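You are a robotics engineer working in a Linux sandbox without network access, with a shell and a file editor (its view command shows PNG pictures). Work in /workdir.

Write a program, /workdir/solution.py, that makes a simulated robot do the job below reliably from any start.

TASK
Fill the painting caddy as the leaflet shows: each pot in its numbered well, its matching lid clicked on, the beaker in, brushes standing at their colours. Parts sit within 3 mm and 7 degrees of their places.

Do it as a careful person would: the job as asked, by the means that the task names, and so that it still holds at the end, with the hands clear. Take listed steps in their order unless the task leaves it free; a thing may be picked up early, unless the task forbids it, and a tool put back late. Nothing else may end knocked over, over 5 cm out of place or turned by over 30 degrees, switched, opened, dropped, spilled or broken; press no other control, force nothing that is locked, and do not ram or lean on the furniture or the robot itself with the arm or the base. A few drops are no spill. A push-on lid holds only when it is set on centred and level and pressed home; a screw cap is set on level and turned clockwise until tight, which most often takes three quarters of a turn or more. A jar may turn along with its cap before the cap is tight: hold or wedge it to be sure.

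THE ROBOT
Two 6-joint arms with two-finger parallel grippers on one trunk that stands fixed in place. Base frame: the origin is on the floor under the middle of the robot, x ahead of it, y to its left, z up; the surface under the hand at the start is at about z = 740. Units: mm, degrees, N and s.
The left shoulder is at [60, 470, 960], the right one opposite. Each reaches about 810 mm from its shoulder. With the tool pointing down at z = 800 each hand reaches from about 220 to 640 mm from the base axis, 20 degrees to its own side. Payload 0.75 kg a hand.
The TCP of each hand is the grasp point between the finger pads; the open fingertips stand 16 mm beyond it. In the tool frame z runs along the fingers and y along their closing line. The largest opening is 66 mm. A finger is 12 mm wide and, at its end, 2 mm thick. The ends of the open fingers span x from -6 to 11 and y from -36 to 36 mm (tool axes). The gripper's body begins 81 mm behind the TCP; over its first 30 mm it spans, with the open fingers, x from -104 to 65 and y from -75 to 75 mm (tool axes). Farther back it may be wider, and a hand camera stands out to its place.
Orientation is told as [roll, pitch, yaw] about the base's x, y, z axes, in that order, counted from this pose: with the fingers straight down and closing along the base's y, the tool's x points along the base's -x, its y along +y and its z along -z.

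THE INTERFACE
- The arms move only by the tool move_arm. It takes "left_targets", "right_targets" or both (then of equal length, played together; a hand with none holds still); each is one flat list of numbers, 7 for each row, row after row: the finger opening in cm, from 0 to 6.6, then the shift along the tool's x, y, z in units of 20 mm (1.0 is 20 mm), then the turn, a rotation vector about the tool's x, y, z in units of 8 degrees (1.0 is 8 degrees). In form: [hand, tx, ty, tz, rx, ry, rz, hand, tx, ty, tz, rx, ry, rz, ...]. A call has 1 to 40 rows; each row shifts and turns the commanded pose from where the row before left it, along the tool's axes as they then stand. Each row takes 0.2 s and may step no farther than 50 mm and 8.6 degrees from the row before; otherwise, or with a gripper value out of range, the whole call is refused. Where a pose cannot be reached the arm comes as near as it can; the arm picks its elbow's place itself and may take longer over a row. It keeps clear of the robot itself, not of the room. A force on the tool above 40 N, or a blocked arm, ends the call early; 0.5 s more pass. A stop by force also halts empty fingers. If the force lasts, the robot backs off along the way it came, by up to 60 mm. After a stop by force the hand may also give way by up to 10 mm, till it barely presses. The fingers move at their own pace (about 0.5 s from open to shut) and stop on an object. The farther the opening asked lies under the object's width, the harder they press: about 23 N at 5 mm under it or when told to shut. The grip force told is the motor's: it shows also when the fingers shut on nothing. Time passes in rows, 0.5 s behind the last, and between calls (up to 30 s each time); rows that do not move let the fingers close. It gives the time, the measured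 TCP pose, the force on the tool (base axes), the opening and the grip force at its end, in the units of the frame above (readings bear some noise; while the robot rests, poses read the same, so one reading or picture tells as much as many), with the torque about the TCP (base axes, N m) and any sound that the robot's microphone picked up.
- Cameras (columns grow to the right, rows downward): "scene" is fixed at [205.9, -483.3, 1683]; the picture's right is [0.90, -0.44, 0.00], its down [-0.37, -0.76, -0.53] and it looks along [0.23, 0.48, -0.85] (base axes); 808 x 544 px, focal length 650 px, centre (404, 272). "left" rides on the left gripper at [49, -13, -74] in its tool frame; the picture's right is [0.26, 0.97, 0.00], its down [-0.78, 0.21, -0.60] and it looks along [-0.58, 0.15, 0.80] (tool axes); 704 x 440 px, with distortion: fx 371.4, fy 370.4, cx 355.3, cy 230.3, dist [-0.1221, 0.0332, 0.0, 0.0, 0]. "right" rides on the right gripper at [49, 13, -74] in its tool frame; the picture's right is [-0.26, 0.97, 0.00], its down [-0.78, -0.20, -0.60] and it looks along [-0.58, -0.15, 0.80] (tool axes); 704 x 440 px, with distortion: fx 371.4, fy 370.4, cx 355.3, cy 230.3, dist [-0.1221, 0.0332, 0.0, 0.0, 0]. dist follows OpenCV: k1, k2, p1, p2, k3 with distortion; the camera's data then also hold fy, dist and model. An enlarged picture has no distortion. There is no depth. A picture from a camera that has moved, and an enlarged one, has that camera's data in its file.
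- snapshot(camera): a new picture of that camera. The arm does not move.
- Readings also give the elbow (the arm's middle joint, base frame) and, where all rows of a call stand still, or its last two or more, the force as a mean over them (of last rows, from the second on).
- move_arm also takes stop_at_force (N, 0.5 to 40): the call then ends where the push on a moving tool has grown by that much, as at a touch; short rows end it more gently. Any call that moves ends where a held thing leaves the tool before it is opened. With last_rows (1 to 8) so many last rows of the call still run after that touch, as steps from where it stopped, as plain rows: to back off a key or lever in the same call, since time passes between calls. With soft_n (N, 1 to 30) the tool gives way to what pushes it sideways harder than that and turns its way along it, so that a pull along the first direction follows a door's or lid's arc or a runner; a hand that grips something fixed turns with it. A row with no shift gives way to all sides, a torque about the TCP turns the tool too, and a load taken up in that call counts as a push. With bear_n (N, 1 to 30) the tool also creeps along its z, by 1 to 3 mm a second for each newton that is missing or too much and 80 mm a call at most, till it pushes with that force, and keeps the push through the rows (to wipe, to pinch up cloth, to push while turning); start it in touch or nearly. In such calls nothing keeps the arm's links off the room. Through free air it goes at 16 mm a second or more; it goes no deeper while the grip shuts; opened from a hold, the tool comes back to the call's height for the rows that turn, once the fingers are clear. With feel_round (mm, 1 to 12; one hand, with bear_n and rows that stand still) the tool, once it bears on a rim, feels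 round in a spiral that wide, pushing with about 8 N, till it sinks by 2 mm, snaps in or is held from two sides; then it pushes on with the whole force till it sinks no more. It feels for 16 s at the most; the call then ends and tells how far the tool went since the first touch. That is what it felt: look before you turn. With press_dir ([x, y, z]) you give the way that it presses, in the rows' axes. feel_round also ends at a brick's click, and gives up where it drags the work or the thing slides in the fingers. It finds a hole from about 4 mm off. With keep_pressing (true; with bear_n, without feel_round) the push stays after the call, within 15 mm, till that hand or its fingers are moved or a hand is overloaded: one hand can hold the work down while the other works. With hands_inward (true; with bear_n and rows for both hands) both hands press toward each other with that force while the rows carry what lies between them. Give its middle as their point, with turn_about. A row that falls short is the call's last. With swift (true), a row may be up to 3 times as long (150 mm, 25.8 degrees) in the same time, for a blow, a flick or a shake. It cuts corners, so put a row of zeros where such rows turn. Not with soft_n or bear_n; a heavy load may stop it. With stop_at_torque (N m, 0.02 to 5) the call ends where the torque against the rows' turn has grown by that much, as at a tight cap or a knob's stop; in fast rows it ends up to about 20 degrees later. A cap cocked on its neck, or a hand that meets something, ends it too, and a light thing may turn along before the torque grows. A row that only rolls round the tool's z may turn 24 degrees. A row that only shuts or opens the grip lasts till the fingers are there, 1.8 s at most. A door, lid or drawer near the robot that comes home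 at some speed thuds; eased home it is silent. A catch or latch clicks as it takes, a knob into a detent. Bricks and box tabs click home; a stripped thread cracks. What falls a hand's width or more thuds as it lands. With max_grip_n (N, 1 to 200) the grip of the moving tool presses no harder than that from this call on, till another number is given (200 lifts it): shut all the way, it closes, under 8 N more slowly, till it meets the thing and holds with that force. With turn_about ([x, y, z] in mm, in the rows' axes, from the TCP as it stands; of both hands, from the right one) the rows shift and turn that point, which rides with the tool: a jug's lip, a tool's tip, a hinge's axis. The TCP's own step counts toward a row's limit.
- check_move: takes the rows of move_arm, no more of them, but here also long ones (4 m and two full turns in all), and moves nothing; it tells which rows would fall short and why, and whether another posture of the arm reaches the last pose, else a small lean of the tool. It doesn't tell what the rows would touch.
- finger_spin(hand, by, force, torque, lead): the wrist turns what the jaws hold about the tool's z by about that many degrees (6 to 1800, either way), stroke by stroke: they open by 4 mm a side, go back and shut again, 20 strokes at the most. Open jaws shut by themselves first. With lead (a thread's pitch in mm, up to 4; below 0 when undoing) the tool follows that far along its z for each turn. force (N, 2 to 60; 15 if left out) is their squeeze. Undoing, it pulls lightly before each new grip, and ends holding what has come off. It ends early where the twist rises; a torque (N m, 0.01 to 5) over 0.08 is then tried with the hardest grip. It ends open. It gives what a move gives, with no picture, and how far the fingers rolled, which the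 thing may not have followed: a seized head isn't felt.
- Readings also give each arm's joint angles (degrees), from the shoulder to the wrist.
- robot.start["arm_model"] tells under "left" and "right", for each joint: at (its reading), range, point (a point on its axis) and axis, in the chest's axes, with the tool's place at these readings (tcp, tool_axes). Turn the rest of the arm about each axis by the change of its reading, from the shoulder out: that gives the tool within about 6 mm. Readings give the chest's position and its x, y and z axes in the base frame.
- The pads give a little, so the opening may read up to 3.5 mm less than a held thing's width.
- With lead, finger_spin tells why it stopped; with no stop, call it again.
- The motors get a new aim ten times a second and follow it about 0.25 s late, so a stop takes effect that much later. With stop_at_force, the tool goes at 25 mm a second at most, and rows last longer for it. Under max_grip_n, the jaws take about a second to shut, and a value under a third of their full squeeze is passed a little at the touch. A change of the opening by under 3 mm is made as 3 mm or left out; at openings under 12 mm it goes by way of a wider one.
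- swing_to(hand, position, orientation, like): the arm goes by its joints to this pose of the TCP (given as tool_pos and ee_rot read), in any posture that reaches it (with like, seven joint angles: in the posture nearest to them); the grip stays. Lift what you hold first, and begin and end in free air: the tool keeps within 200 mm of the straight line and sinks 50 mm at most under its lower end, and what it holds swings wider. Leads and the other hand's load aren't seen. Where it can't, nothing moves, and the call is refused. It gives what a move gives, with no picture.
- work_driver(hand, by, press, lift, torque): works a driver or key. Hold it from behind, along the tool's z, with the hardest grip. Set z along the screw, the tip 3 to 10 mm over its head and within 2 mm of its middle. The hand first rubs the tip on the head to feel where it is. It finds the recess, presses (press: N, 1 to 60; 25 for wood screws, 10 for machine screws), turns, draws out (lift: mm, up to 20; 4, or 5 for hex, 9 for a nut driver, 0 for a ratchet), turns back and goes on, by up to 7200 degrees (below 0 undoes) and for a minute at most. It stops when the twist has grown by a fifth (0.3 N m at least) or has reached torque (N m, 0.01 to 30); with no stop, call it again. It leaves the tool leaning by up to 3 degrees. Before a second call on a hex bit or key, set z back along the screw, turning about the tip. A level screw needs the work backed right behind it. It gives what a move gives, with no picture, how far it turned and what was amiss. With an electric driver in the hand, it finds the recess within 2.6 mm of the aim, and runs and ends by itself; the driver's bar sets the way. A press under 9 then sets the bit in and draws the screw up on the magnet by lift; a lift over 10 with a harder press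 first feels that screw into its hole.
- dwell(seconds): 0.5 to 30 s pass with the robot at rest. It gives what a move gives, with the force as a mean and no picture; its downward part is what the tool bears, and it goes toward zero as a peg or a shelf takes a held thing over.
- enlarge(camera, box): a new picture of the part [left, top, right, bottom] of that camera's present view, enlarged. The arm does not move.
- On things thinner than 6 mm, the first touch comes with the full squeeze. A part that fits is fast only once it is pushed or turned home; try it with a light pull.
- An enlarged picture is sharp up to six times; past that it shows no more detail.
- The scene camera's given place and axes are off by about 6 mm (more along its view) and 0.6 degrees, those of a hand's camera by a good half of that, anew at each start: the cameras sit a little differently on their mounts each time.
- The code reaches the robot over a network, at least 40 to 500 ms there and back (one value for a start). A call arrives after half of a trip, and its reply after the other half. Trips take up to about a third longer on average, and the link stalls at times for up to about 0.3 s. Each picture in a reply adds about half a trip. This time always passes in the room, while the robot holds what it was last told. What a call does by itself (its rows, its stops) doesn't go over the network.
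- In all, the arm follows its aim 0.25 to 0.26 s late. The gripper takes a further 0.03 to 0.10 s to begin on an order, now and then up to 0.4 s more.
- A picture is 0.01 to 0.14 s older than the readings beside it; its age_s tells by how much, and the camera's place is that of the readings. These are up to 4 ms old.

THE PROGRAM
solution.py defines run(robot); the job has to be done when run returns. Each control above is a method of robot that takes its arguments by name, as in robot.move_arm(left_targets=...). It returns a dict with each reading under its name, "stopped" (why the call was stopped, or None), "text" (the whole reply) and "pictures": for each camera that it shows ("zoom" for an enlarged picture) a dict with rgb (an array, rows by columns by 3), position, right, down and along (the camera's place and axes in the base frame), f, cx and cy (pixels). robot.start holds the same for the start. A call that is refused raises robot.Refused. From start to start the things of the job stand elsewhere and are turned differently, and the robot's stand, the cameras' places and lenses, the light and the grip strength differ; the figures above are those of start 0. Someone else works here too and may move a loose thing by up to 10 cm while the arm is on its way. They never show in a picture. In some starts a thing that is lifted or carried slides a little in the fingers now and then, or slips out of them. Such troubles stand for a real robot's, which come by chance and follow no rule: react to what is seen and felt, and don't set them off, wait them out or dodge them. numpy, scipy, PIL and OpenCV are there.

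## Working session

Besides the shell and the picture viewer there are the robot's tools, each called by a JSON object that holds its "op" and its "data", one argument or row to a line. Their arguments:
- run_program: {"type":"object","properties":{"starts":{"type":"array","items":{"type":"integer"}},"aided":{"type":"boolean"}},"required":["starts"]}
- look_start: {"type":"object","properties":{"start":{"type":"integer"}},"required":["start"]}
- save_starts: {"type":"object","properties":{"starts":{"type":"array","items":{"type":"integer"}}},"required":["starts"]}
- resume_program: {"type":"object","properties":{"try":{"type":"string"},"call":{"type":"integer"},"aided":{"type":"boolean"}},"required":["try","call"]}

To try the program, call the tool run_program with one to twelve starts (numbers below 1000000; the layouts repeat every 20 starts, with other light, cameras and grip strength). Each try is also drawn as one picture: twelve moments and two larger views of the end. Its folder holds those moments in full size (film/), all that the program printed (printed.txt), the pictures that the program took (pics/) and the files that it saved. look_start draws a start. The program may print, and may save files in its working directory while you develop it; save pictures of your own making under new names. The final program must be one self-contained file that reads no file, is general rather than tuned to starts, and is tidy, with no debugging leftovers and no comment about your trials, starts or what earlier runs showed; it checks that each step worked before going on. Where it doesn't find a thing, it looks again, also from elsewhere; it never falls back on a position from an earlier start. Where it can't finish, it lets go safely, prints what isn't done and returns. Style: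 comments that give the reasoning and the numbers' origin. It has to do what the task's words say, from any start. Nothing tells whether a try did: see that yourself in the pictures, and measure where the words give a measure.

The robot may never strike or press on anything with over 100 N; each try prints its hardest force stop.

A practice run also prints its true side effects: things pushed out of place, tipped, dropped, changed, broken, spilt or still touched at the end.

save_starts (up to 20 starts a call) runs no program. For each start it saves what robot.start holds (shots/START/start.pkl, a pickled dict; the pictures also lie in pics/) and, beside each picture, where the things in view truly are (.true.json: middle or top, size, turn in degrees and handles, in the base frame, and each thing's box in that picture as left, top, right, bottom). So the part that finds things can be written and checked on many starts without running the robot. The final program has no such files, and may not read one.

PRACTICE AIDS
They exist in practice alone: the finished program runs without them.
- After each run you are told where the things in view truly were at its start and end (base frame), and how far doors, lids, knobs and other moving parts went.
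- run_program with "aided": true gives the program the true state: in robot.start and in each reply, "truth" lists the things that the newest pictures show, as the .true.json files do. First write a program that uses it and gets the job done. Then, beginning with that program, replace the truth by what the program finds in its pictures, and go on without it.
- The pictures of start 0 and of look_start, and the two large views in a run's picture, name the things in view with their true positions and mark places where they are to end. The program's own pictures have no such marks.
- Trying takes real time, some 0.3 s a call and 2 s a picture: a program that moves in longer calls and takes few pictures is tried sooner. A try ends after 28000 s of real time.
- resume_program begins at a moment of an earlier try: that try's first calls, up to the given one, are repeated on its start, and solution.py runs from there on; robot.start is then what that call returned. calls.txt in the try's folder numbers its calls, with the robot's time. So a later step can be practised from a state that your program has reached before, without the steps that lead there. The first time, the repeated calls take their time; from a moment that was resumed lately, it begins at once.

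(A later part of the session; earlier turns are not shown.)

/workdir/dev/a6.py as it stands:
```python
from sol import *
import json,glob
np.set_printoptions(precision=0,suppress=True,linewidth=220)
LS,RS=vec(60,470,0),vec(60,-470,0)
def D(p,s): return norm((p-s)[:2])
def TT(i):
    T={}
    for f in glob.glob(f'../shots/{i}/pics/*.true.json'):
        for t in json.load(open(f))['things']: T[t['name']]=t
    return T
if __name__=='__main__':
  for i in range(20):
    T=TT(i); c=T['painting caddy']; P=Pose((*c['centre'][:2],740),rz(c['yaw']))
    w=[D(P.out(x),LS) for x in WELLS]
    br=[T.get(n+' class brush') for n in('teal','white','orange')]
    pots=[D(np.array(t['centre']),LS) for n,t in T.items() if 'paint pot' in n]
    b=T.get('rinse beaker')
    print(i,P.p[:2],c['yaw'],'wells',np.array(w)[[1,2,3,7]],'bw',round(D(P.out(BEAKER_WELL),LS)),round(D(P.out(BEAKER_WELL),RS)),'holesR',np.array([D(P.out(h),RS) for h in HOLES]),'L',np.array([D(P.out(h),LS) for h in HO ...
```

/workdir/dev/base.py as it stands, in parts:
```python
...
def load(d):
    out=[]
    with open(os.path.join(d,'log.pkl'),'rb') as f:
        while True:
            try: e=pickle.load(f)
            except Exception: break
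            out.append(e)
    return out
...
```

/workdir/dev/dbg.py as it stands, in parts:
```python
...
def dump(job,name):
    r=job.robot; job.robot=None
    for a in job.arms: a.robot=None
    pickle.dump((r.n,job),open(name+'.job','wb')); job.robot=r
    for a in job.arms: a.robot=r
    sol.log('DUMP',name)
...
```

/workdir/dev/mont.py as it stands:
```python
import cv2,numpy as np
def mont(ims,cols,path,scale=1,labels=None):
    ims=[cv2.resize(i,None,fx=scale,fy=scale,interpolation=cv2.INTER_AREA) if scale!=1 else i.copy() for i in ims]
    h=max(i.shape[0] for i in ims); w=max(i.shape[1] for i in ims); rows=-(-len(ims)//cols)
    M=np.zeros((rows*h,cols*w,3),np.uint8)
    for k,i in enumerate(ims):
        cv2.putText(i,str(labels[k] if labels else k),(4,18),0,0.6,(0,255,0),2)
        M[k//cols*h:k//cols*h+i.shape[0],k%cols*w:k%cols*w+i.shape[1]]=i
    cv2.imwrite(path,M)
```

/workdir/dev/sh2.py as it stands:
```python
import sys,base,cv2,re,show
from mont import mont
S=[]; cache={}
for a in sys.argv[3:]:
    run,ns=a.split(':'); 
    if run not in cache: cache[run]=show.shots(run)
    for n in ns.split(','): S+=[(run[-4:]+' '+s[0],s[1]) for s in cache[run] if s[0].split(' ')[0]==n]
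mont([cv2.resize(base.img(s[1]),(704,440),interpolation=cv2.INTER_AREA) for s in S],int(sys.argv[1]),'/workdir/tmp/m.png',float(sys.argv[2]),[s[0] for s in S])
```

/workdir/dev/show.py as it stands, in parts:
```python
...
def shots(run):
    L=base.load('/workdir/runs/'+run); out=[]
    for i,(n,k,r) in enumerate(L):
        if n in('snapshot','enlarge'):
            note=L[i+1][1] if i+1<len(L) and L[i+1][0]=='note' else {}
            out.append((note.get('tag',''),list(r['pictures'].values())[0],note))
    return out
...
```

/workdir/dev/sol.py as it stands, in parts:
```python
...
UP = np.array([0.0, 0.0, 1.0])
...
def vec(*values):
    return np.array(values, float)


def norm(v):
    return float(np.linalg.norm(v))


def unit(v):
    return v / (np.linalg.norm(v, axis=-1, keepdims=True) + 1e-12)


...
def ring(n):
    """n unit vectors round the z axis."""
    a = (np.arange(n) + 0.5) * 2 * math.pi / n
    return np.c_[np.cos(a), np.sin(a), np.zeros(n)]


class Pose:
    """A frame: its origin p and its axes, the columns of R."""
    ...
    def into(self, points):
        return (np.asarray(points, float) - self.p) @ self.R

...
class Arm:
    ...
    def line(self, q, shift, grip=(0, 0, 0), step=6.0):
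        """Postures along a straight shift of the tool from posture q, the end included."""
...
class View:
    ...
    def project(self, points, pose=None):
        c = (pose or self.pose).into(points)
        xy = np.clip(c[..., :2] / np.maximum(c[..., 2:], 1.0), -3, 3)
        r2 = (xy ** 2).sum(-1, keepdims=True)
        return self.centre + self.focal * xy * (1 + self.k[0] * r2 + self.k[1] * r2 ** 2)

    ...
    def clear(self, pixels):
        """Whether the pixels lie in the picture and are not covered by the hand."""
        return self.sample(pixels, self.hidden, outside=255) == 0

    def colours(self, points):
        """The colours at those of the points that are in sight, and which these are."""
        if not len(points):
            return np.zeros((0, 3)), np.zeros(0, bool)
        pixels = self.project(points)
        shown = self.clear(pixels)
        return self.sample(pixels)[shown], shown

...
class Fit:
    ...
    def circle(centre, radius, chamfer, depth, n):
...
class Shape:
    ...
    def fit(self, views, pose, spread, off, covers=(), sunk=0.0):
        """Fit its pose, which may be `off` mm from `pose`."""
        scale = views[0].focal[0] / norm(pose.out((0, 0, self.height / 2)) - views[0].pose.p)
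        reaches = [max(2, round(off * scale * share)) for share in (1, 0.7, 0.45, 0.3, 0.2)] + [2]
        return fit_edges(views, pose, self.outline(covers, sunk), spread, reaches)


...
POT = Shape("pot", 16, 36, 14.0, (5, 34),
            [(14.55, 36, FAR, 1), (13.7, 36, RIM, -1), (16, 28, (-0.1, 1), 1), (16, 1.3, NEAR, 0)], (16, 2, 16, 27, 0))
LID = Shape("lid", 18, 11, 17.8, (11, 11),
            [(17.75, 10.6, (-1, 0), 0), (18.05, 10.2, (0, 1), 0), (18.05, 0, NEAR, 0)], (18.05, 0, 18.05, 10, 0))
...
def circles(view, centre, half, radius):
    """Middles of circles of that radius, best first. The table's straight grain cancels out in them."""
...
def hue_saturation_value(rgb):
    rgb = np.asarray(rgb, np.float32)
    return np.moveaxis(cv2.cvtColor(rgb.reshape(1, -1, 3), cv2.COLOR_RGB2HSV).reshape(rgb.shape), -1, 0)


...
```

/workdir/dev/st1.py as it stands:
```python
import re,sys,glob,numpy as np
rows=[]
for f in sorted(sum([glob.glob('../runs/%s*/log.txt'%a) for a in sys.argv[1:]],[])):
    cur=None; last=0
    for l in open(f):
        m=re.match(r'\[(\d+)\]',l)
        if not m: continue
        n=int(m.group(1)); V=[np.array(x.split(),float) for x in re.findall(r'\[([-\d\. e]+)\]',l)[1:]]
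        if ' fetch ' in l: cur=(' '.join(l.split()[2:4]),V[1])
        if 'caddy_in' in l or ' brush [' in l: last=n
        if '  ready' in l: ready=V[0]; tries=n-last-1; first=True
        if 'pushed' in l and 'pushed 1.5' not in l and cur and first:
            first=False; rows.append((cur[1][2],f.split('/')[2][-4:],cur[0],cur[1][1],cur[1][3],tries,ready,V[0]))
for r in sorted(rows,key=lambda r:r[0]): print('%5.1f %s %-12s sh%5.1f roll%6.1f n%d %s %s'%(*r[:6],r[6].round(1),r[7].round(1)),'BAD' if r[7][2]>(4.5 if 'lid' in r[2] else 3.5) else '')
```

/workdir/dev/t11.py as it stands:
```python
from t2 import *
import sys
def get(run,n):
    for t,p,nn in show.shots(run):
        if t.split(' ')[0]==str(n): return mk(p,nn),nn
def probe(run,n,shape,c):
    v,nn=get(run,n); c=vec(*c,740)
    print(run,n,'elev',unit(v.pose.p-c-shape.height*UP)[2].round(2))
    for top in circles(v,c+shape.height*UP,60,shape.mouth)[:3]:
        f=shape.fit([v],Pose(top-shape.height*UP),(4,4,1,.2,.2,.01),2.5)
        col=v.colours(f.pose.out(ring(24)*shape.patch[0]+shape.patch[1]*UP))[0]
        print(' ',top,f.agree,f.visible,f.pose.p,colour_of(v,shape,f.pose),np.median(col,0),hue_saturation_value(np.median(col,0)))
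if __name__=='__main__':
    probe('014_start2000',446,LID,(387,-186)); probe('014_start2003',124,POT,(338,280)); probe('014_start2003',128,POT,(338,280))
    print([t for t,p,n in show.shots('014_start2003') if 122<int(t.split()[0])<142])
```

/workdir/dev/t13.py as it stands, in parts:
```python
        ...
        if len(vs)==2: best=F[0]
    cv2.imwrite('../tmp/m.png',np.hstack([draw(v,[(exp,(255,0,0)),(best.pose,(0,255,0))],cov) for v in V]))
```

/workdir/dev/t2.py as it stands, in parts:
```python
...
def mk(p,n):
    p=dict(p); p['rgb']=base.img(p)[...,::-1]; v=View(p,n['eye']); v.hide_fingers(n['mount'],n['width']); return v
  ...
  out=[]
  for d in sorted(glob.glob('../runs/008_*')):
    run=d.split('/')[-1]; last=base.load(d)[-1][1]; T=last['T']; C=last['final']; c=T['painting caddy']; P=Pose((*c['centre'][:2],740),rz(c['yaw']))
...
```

```bash
cd /workdir; grep -E "seen (yellow|orange) pot|hover|check" runs/016_start2003/log.txt | head -12 | cut -c1-140; cd dev; python3 - <<'E'
from t11 import *
for n in (32,34,38): 
    for c in((400,462),(407,297)):
        try: probe('016_start2003',n,POT,c)
        except Exception as e: print(e)
print([t for t,p,n in show.shots('016_start2003')][14:32])
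E
```

```text
[35]   seen yellow pot [398.84 462.33 740.2 ] 87 97 338 
[41]   seen orange pot [399.62 462.31 740.02] 101 106 383 
[65]   hover 95 104 [-0.37 -0.65 -0.75] yellow
[90]   check yellow pot 69 75 [-0.3  -0.05  0.43 -0.15  0.2   0.  ] orange
[92]   hover 21 104 [ 0.4   0.68 -0.23] None
[141]   check orange pot 11 75 [-0.22  0.07 -0.73 -0.13  1.53 -0.  ] None
[143]   check orange pot 5 76 [-0.01  0.02 -0.22  0.08 -0.49 -0.  ] None
[145]   check orange pot 13 75 [ 0.61 -0.05  0.07 -0.32  0.81 -0.  ] None
[190]   check orange pot 15 76 [-0.61  0.02 -1.09  0.34  2.05 -0.  ] None
[192]   check orange pot 12 76 [ 0.39 -0.53  0.3   0.17  0.7   0.  ] None
[194]   check orange pot 13 74 [-0.37  0.08 -0.18  1.1  -0.38 -0.  ] None
[239]   check orange pot 11 75 [-0.25  0.01 -0.72  0.1   1.42 -0.  ] None
016_start2003 32 elev 0.33
016_start2003 32 elev 0.45
cannot unpack non-iterable NoneType object
cannot unpack non-iterable NoneType object
cannot unpack non-iterable NoneType object
cannot unpack non-iterable NoneType object
['30 calibrate', '32 read_dots', '35 survey', '37 survey', '39 survey', '41 survey', '44 survey', '46 survey', '48 survey', '50 survey', '52 bring_caddy_near', '62 refind_caddy', '65 hover', '67 reach_to', '76 line_up_round', '86 caddy_is_there', '90 stands_in_place', '92 hover']
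```

```bash
cd /workdir/dev; python3 - <<'E'
from t11 import *
for n in (35,41,65): 
    for c in((400,462),(407,297)): probe('016_start2003',n,POT,c)
E
grep -E "seen .* pot" ../runs/016_start2003/log.txt | head -12 | cut -c1-100; python3 sh2.py 2 1 016_start2003:35,41,65,90
```

```text
016_start2003 35 elev 0.93
  [400.  463.5 776. ] 88 97 [398.85 462.34 740.17] yellow [254.64 177.59  58.91] [ 36.38   0.77 254.64]
016_start2003 35 elev 0.86
  [399.5 300.  776. ] 23 89 [399.69 297.44 740.08] yellow [254.62 254.51  84.6 ] [ 59.96   0.67 254.62]
  [390.5 318.  776. ] 38 96 [390.27 317.61 740.  ] None [216.92 151.76  38.98] [ 38.03   0.82 216.92]
016_start2003 41 elev 0.83
  [400.  463.5 776. ] 101 106 [399.63 462.33 740.01] orange [254.71 170.51  58.79] [ 34.21   0.77 254.71]
016_start2003 41 elev 0.94
  [407. 297. 776.] 81 96 [406.3  296.92 740.16] yellow [254.59 254.44  26.41] [ 59.96   0.9  254.59]
  [407. 327. 776.] 27 98 [406.68 326.59 739.86] None [188.95 134.97  66.68] [ 33.51   0.65 188.95]
016_start2003 65 elev 0.67
  [398.5 462.  776. ] 95 104 [398.44 461.68 739.47] yellow [254.64 197.72  85.92] [ 39.76   0.66 254.64]
  [434.5 496.5 776. ] 36 106 [435.63 497.04 739.83] None [109.51  69.24 101.95] [311.26   0.37 109.51]
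  [449.5 499.5 776. ] 23 98 [449.84 497.69 739.99] None [155.96 101.71 169.98] [287.67   0.4  169.98]
016_start2003 65 elev 0.47
[35]   seen blue pot [567.98 438.76 740.01] 98 105 427 
[35]   seen purple pot [485.48 511.26 740.1 ] 95 102 384 
[35]   seen black pot [563.42 359.11 740.22] 96 105 432 
[35]   seen yellow pot [398.84 462.33 740.2 ] 87 97 338 
[35]   seen red pot [628.18 517.96 740.13] 95 106 477 
[37]   seen black pot [563.61 359.21 740.01] 84 94 335 [ 0.2  0.1 -0.2]
[37]   seen red pot [628.69 518.43 740.1 ] 87 101 355 [ 0.51  0.47 -0.03]
[37]   seen blue pot [568.43 439.24 739.81] 77 90 327 [ 0.45  0.48 -0.2 ]
[37]   seen purple pot [485.24 512.11 739.88] 71 85 325 [-0.23  0.85 -0.21]
[39]   seen black pot [564.7  359.16 740.  ] 80 87 332 [ 1.09 -0.05 -0.01]
[41]   seen orange pot [399.62 462.31 740.02] 101 106 383 
[41]   seen green pot [430.57 367.15 739.88] 94 102 357 
```

View /workdir/tmp/m.png

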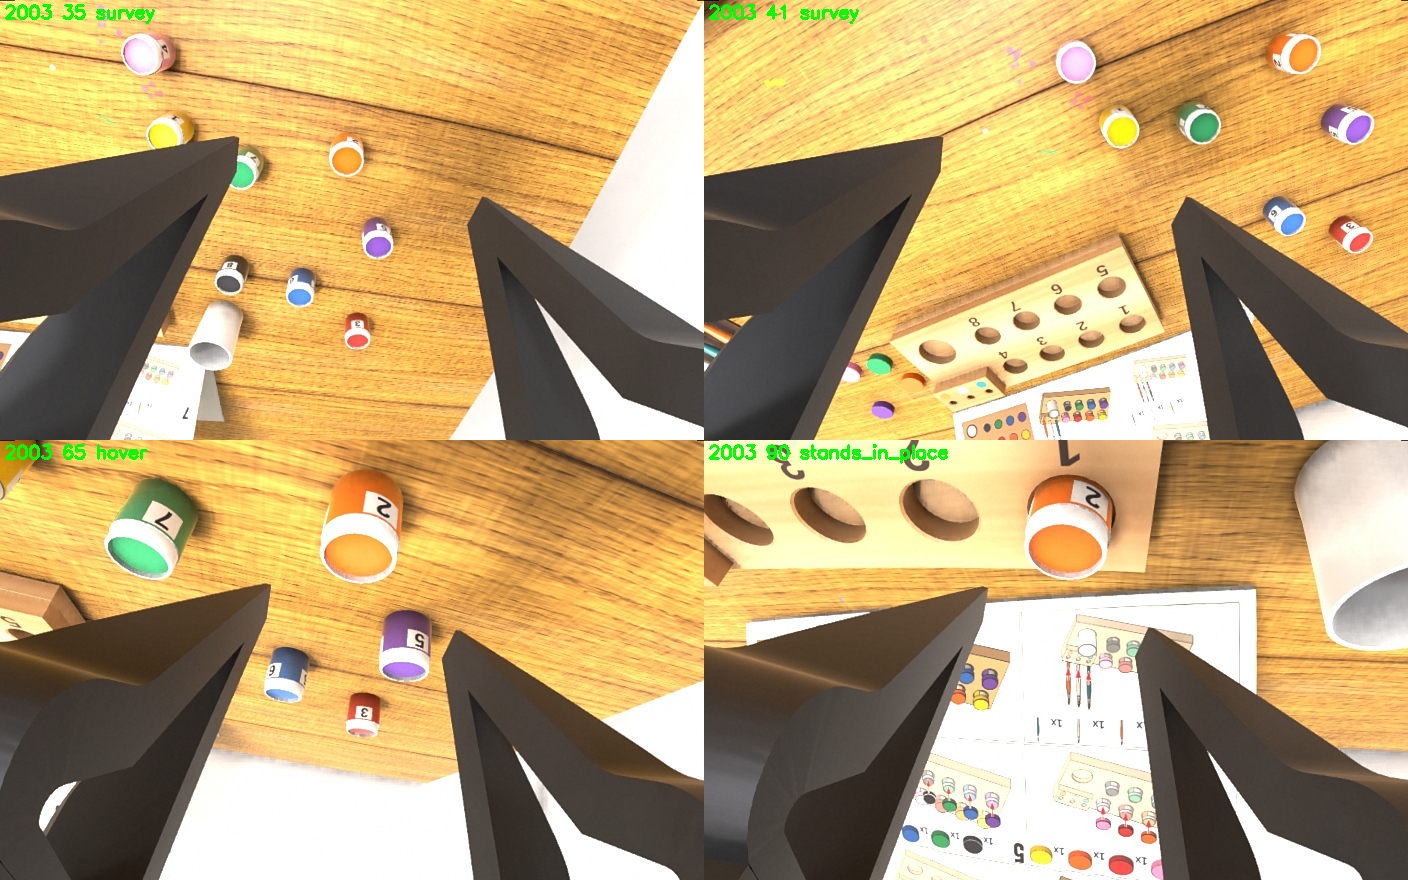

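```bash
cd /workdir/dev; cat > c4.py <<'E'
from t2 import *
from a6 import TT
out=[]
for d in sorted(glob.glob('../runs/008_*')+glob.glob('../runs/01[46]*')):
    run=d.split('/')[-1]; st=int(run.split('start')[1]); T=TT(st%20)
    for k,(t,p,n) in enumerate(show.shots(run)):
        if 'eye' not in n or ('cal' in t and k not in (4,9)) or not(k<22 or 'hover' in t or 'reach' in t): continue
        v=mk(p,n)
        for name,th in T.items():
            sh=LID if 'lid' in name else POT if 'pot' in name else None
            if not sh or name.split()[0] not in('yellow','orange'): continue
            c=vec(*th['centre'][:2],740); px=v.project(c[None]+sh.height*UP)
            if not v.clear(px)[0] or v.pose.into(c)[2]<30: continue
            cs=circles(v,c+sh.height*UP,36,sh.mouth)
            if not cs or norm(cs[0][:2]-c[:2])>12: continue
            f=sh.fit([v],Pose(cs[0]-sh.height*UP),(4,4,1,.2,.2,.01),2.5)
            if f.share>(0.62 if sh is POT else .78) and f.agree>36:
                col=v.colours(f.pose.out(ring(24)*sh.patch[0]+sh.patch[1]*UP))[0]
                if len(col)<8: continue
                o=np.tile(ring(36),(4,1)); pts=o*sh.radius+np.repeat(np.linspace(0.3,0.7,4)*sh.side[3],36)[:,None]*UP
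                fa=(unit(f.pose.into(v.pose.p)-pts)*o).sum(1)
                w=v.colours(f.pose.out(pts[fa>0.25]))[0]
                out.append((name.split()[0],sh.name,run,t,np.median(col,0),w))
pickle.dump(out,open('../tmp/col4.pkl','wb')); print(len(out))
E
time python3 c4.py; cat > c5.py <<'E'
from sol import *
import pickle
D=pickle.load(open('../tmp/col4.pkl','rb')); im=np.full((700,1400,3),128,np.uint8)
for col,sh,run,t,top,w in D:
    h,s,v=hue_saturation_value(top); wh=0
    if len(w):
        H,S,V=hue_saturation_value(w); ok=(S>0.55)&(V<248)
        if ok.sum()>=6: wh=np.median(H[ok])
    c=(0,255,255) if col=='yellow' else (0,100,255); p=(int(h*20),int(690-wh*11))
    (cv2.circle(im,p,3,c,-1 if v<248 else 1) if sh=='lid' else cv2.rectangle(im,(p[0]-3,p[1]-3),(p[0]+3,p[1]+3),c,-1 if v<248 else 1))
for g in range(0,70,5): cv2.line(im,(g*20,0),(g*20,700),(100,100,100)); cv2.line(im,(0,690-g*11),(1400,690-g*11),(100,100,100)); cv2.putText(im,str(g),(g*20,12),0,.4,(255,255,255)); cv2.putText(im,str(g),(0,690-g*11),0,.4,(255,255,255))
cv2.imwrite('../tmp/m.png',im)
E
python3 c5.py
```

```text
287
real	0m9.493s
user	0m9.411s
sys	0m0.191s
```

View /workdir/tmp/m.png

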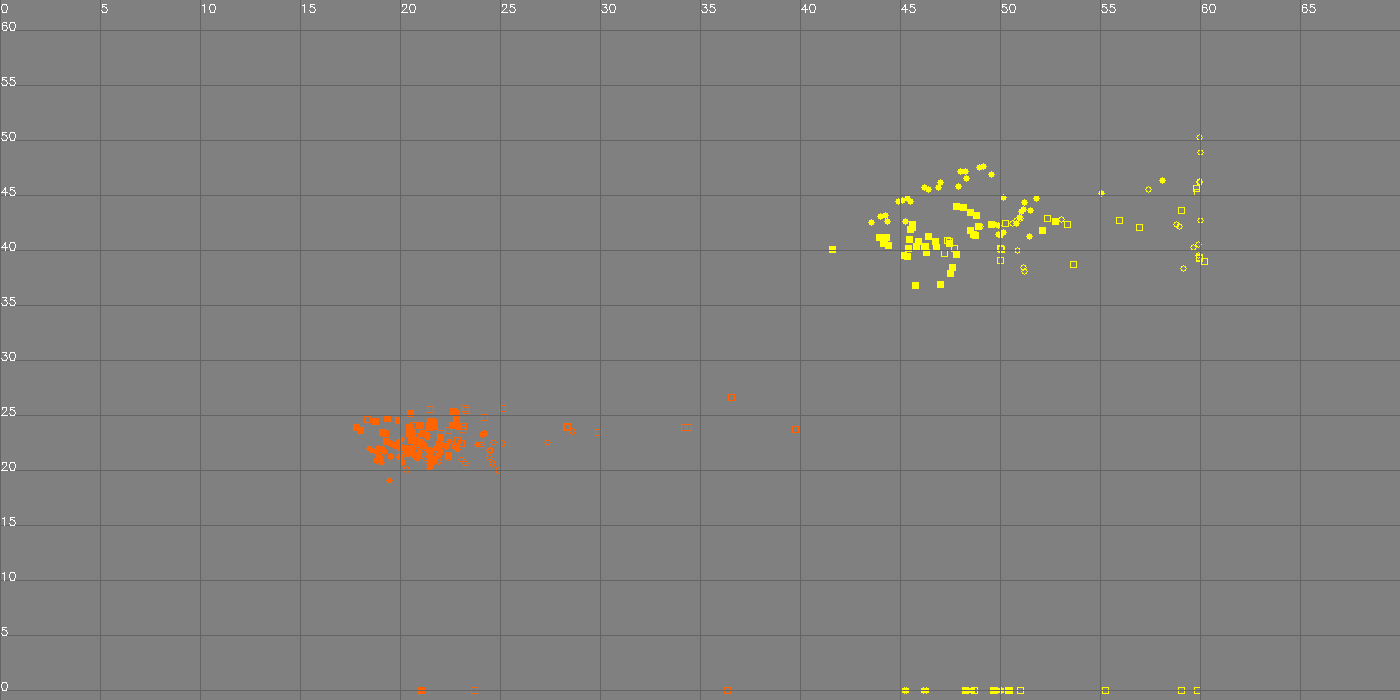

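```bash
cd /workdir; grep -h "  hold" runs/016_*/log.txt | python3 -c "
import sys,re,numpy as np
for l in sys.stdin:
    v=np.array(re.findall(r'\[([-\d\. e]+)\]',l)[1].split(),float); a=l.split()
    if abs(v[:3]).max()>2.6 or abs(v[3:]).max()>2.5 or int(a[2])/max(1,int(a[3]))<.68: print(l[:100].rstrip())"; echo; sed -n '/===== pink pot/,/DUMP/p' runs/016_start2000/log.txt | grep -E "fetch|ready|pushed" | head -12| cut -c1-130; echo; grep -B4 -m1 "do not get" runs/016_start2001/log.txt | cut -c1-130; echo; sed -n '/===== orange brush/,/TROUBLE/p' runs/016_start2002/log.txt | cut -c1-130;  echo; grep -E " brush [0-9]" runs/016_*/log.txt | cut -c15-110
```

```text
[697]   hold 34 42 3 8 [ 0.95  0.86  6.13 -4.87  3.17 -0.26] 11.5
[742]   hold 35 44 -3 -16 [ 4.53  2.49  9.39 -5.6   4.41 -0.27] 11.5
[753]   hold 48 53 3 0 [ 1.69  1.53 -3.76  0.52 -0.28 -0.  ] 11.5
[85]   hold 67 87 -3 -16 [ 1.29 -0.25 -3.11 -0.22 -0.52  0.  ] 30.4
[555]   hold 46 53 0 0 [-0.81  0.54  0.24  4.88  8.04 -0.  ] 34.9
[644]   hold 47 56 -3 0 [4.34 1.07 2.13 0.97 3.45 0.  ] 11.2
[728]   hold 48 56 3 8 [ 0.72  0.72  9.42 -3.89  3.02 -0.19] 11.4
[107]   hold 55 86 -3 -16 [ 0.18 -0.09 -0.25 -0.19  0.01  0.  ] 30.4
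[97]   hold 54 83 -3 -16 [ 0.   -0.01 -0.01  0.03  0.01 -0.  ] 30.4
[665]   hold 41 51 3 -8 [ 8.23  4.89 -2.09  4.48 -7.2   0.16] 11.4
[696]   hold 41 51 3 -8 [ 8.18  5.37 -0.25  4.29 -6.51  0.12] 11.4

[121] fetch pink pot [-28.12  18.36 139.64   0.   -10.    -0.  ] [-32.96  58.43  51.54 -14.55  40.19  26.45]
[139]   ready [-0.68  1.74 -2.31]
[140]   pushed 1 [ 1.44 -0.86  5.83] [-7.3  5.   8.6] 30.2 False
[152]   ready [-0.22 -0.37 -0.3 ]
[153]   pushed 1 [ 1.86 -0.82  5.65] [0.1 1.6 9.9] 30.2 False
[163]   ready [-0.15  0.03  1.07]
[164]   pushed 1 [ 1.08 -0.46  5.34] [-13.2   9.5   8.3] 30.2 False
[176]   ready [-0.33  0.25  1.96]
[177]   pushed 1 [ 1.06 -0.9   5.65] [-13.3   8.5   7.3] 30.2 False
[184]   pushed 1.5 [-0.02  0.01  0.3 ] [-3.1  3.6  5.2] 30.2 False
[189] fetch pink pot [-45.71  37.04  98.91   0.    12.05  -0.  ] [-32.96  58.43  51.54 -14.55  40.19  26.45]
[202]   ready [-0.53  0.23 -0.79]

[47] missing []
[47] ===== yellow pot
[47] tow 9.718138390367699 4 [-6.96  6.94  0.    0.    0.   -2.62]
[49]   caddy_in 155 160 [ 0.02  0.44  0.16 -0.07  0.03  0.06]
[54] TROUBLE the fingers do not get to their place

[580] ===== orange brush
[585]   seen orange brush [ 414.54 -263.48  757.61] 107 112 294 
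[589]   seen orange brush [ 417.97 -263.71  757.51] 106 112 295 
[593]   seen orange brush [ 418.33 -263.73  757.57] 105 112 296 
[597]   seen orange brush [ 418.34 -263.61  757.18] 104 112 296 
[597] TROUBLE the orange brush does not stay where it is seen
[600] ===== orange brush
[604]   seen orange brush [ 412.4  -262.85  758.85] 104 112 293 
[606]   seen orange brush [ 416.29 -262.78  756.37] 106 112 228 [ 3.89  0.07 -2.49]
[608]   hover 64 76 [ 0.4   0.8   0.3  -0.03 -0.15  0.11]
[608] fetch orange brush True [17.21 62.96 47.76 13.8  96.03 26.5 ] [39.72 42.56 86.26 -0.   -8.82  0.  ]
[610]   close 66 78 [ 0.19 -0.08  0.23 -0.01 -0.05  0.02]
[613]   shut [0.06 0.04 0.74] 11.6
[616]   hold 40 48 0 0 [ 0.83  0.46  0.94 -0.42  0.69 -0.  ] 11.6
[619]   caddy_in 102 108 [ 0.55  0.37 -0.12 -0.    0.05  0.1 ]
[621]   caddy_in 142 166 [-0.67 -1.46 -0.92 -0.11  0.16  0.04]
[621]   brush 126 134 [-1.33 -3.35 -0.84  0.35 -0.37  0.  ]
[625]   ready [-0.39  0.24 -0.66]
[626]   pushed 1 [ 0.32 -1.24 -1.87] [-5.8 -5.5  2.8] 11.6 False
[627]   pushed 3 [ 0.42 -1.09 -1.71] [-4.9 -6.3  5.6] 11.6 False
[633]   caddy_in 89 96 [ 0.42  0.08 -0.02 -0.05  0.03  0.06]
[633]   check orange brush 70 79 [ 1.2  -0.56 -0.88  0.18  0.59  0.  ] orange
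[633] DUMP orange_brush
[634] DONE cpu 33.041127111

2000/log.txt:[672]   brush 132 145 [ 0.1  -2.98 -0.36 -0.15 -0.48  0.  ]
2000/log.txt:[684]   check teal brush 75 79 [ 1.58 -1.   -2.25 -0.21 -0.55 -0.  ] teal
2000/log.txt:[713]   brush 174 188 [ 0.38 -1.53 -1.45 -0.1  -1.31  0.  ]
2000/log.txt:[727]   check white brush 68 79 [-0.21  0.16  0.14 -0.2  -0.14 -0.  ] white
2000/log.txt:[758]   brush 147 163 [-1.27 -2.67 -1.32 -0.89 -0.05 -0.  ]
2000/log.txt:[775]   check orange brush 71 79 [ 0.92 -1.22 -1.38  0.71  0.96 -0.  ] orange
2001/log.txt:[684]   brush 127 147 [-5.58 -2.73 -0.07 -1.14  2.22 -0.  ]
2001/log.txt:[703]   brush 105 141 [-5.76 -4.09 -0.87 -2.21  0.92  0.01]
2001/log.txt:[714]   check teal brush 72 79 [ 1.26 -0.28 -1.27  0.68  1.21 -0.  ] teal
2001/log.txt:[744]   brush 142 154 [-2.75 -1.73 -2.6  -0.18  1.02  0.  ]
2001/log.txt:[755]   check white brush 72 79 [ 0.16 -0.13 -0.56 -0.08  0.29  0.  ] None
2001/log.txt:[786]   brush 146 151 [-2.76 -4.04 -3.33 -1.06  1.07 -0.01]
2001/log.txt:[803]   check orange brush 70 79 [ 1.31 -0.33 -1.09  1.29  1.88 -0.  ] orange
2002/log.txt:[533]   brush 117 121 [-1.97 -3.12  0.12 -0.45  0.35 -0.  ]
2002/log.txt:[549]   check teal brush 69 79 [ 2.11 -0.73 -2.3  -0.27 -0.41  0.  ] teal
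2002/log.txt:[551]   check teal brush 73 79 [ 1.26 -1.05 -1.56  1.12  0.72 -0.  ] teal
2002/log.txt:[570]   brush 146 157 [-1.23 -1.54 -2.3   0.15 -0.42  0.  ]
2002/log.txt:[580]   check white brush 71 79 [ 0.54  0.24 -0.78  0.87 -0.76  0.  ] white
2002/log.txt:[621]   brush 126 134 [-1.33 -3.35 -0.84  0.35 -0.37  0.  ]
2002/log.txt:[633]   check orange brush 70 79 [ 1.2  -0.56 -0.88  0.18  0.59  0.  ] orange
2004/log.txt:[585]   brush 126 148 [-4.83 -1.74 -0.84 -0.27  1.38  0.  ]
2004/log.txt:[594]   check teal brush 71 79 [ 1.58 -0.75 -2.03  1.22  1.64 -0.  ] teal
2004/log.txt:[624]   brush 134 148 [-2.37 -0.49 -1.29 -0.64  0.62 -0.  ]
2004/log.txt:[641]   check white brush 70 79 [-0.43  0.28  0.02  0.45  0.61  0.  ] white
2004/log.txt:[670]   brush 135 152 [-4.21 -1.77 -0.93 -0.29  0.94  0.  ]
2004/log.txt:[681]   check orange brush 65 79 [ 1.21 -0.65 -1.04  1.56  1.55 -0.  ] orange
2005/log.txt:[622]   brush 119 139 [-2.99 -3.82 -0.5  -0.08  0.81  0.  ]
2005/log.txt:[632]   check teal brush 64 79 [ 1.77 -0.89 -2.46  0.7   0.91  0.  ] teal
2005/log.txt:[634]   check teal brush 67 79 [ 0.7  -1.66 -1.94  1.42  1.14  0.  ] teal
2005/log.txt:[670]   brush 61 131 [-6.87 -5.42  3.61 -2.06  1.59 -0.  ]
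2005/log.txt:[701]   brush 67 118 [-8.16 -4.22  3.39 -0.99  0.51 -0.  ]
2005/log.txt:[733]   brush 137 148 [-0.69 -2.71 -1.2  -0.43 -0.27 -0.  ]
2005/log.txt:[749]   check white brush 73 77 [-0.06 -0.45 -0.2  -0.48 -0.73  0.  ] white
2005/log.txt:[782]   brush 118 148 [-2.72 -2.44  0.93  0.49  0.33  0.  ]
2005/log.txt:[799]   check orange brush 62 79 [ 1.69 -0.53 -1.55  1.38  1.55  0.  ] orange
```

```bash
cd /workdir/dev; python3 st1.py 016 | awk '/BAD/{print} {n++; if($0~/ n8 /) m++} END{print n,m}' | cut -c1-100
```

```text
 49.1 2001 pink pot     sh 62.3 roll -27.4 n0 [-0.1  0.5  0.1] [ 0.5 -0.4  5.2] BAD
 49.1 2001 pink pot     sh 62.3 roll -27.4 n3 [-0.4  0.4 -0.1] [ 2.4 -0.9  6.9] BAD
 50.1 2001 red pot      sh 60.4 roll  32.9 n3 [-0.  -0.3  0.6] [ 1.4 -0.9  6.1] BAD
 51.5 2000 pink pot     sh 58.4 roll -14.6 n8 [-0.7  1.7 -2.3] [ 1.4 -0.9  5.8] BAD
 51.5 2000 pink pot     sh 58.4 roll -14.6 n8 [-0.2 -0.4 -0.3] [ 1.9 -0.8  5.6] BAD
 51.5 2000 pink pot     sh 58.4 roll -14.6 n6 [-0.2  0.   1.1] [ 1.1 -0.5  5.3] BAD
 51.5 2000 pink pot     sh 58.4 roll -14.6 n8 [-0.3  0.2  2. ] [ 1.1 -0.9  5.6] BAD
 61.7 2005 orange pot   sh 52.4 roll -20.3 n5 [ 0.2 -0.  -0.4] [ 0.4 -0.1  5.1] BAD
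 61.7 2005 orange pot   sh 52.4 roll -20.3 n8 [-1.7 -0.1 -2.6] [ 0.6 -0.6  5.3] BAD
 63.0 2002 yellow pot   sh 51.7 roll   0.0 n0 [-0.4  0.4 -0.4] [ 0.9 -0.   5. ] BAD
 64.4 2001 green lid    sh 49.6 roll   0.0 n5 [-0.2  0.5 -0.7] [ 2.6 -1.7  4.9] BAD
 67.6 2004 yellow pot   sh 49.4 roll   0.0 n5 [-0.5  0.  -0.6] [ 1.1 -0.8  5.3] BAD
 67.6 2004 yellow pot   sh 49.4 roll   0.0 n4 [-0.4  0.4 -0.8] [ 0.8 -0.1  5. ] BAD
 69.2 2001 yellow pot   sh 48.9 roll  14.1 n8 [-1.4  1.3 -0.5] [ 1.9 -1.1  6.6] BAD
 72.8 2000 blue pot     sh 45.2 roll   8.1 n8 [ 0.5 -0.4  1.2] [ 0.9 -0.7  4.8] BAD
 79.2 2005 purple pot   sh 41.9 roll   4.5 n2 [ 0.2 -0.6  0.7] [ 1.  -0.7  4.6] BAD
114.3 2001 teal brush   sh 28.5 roll   0.0 n8 [-2.4 -0.1 -1.8] [4.4 0.7 5.6] BAD
118 27
```

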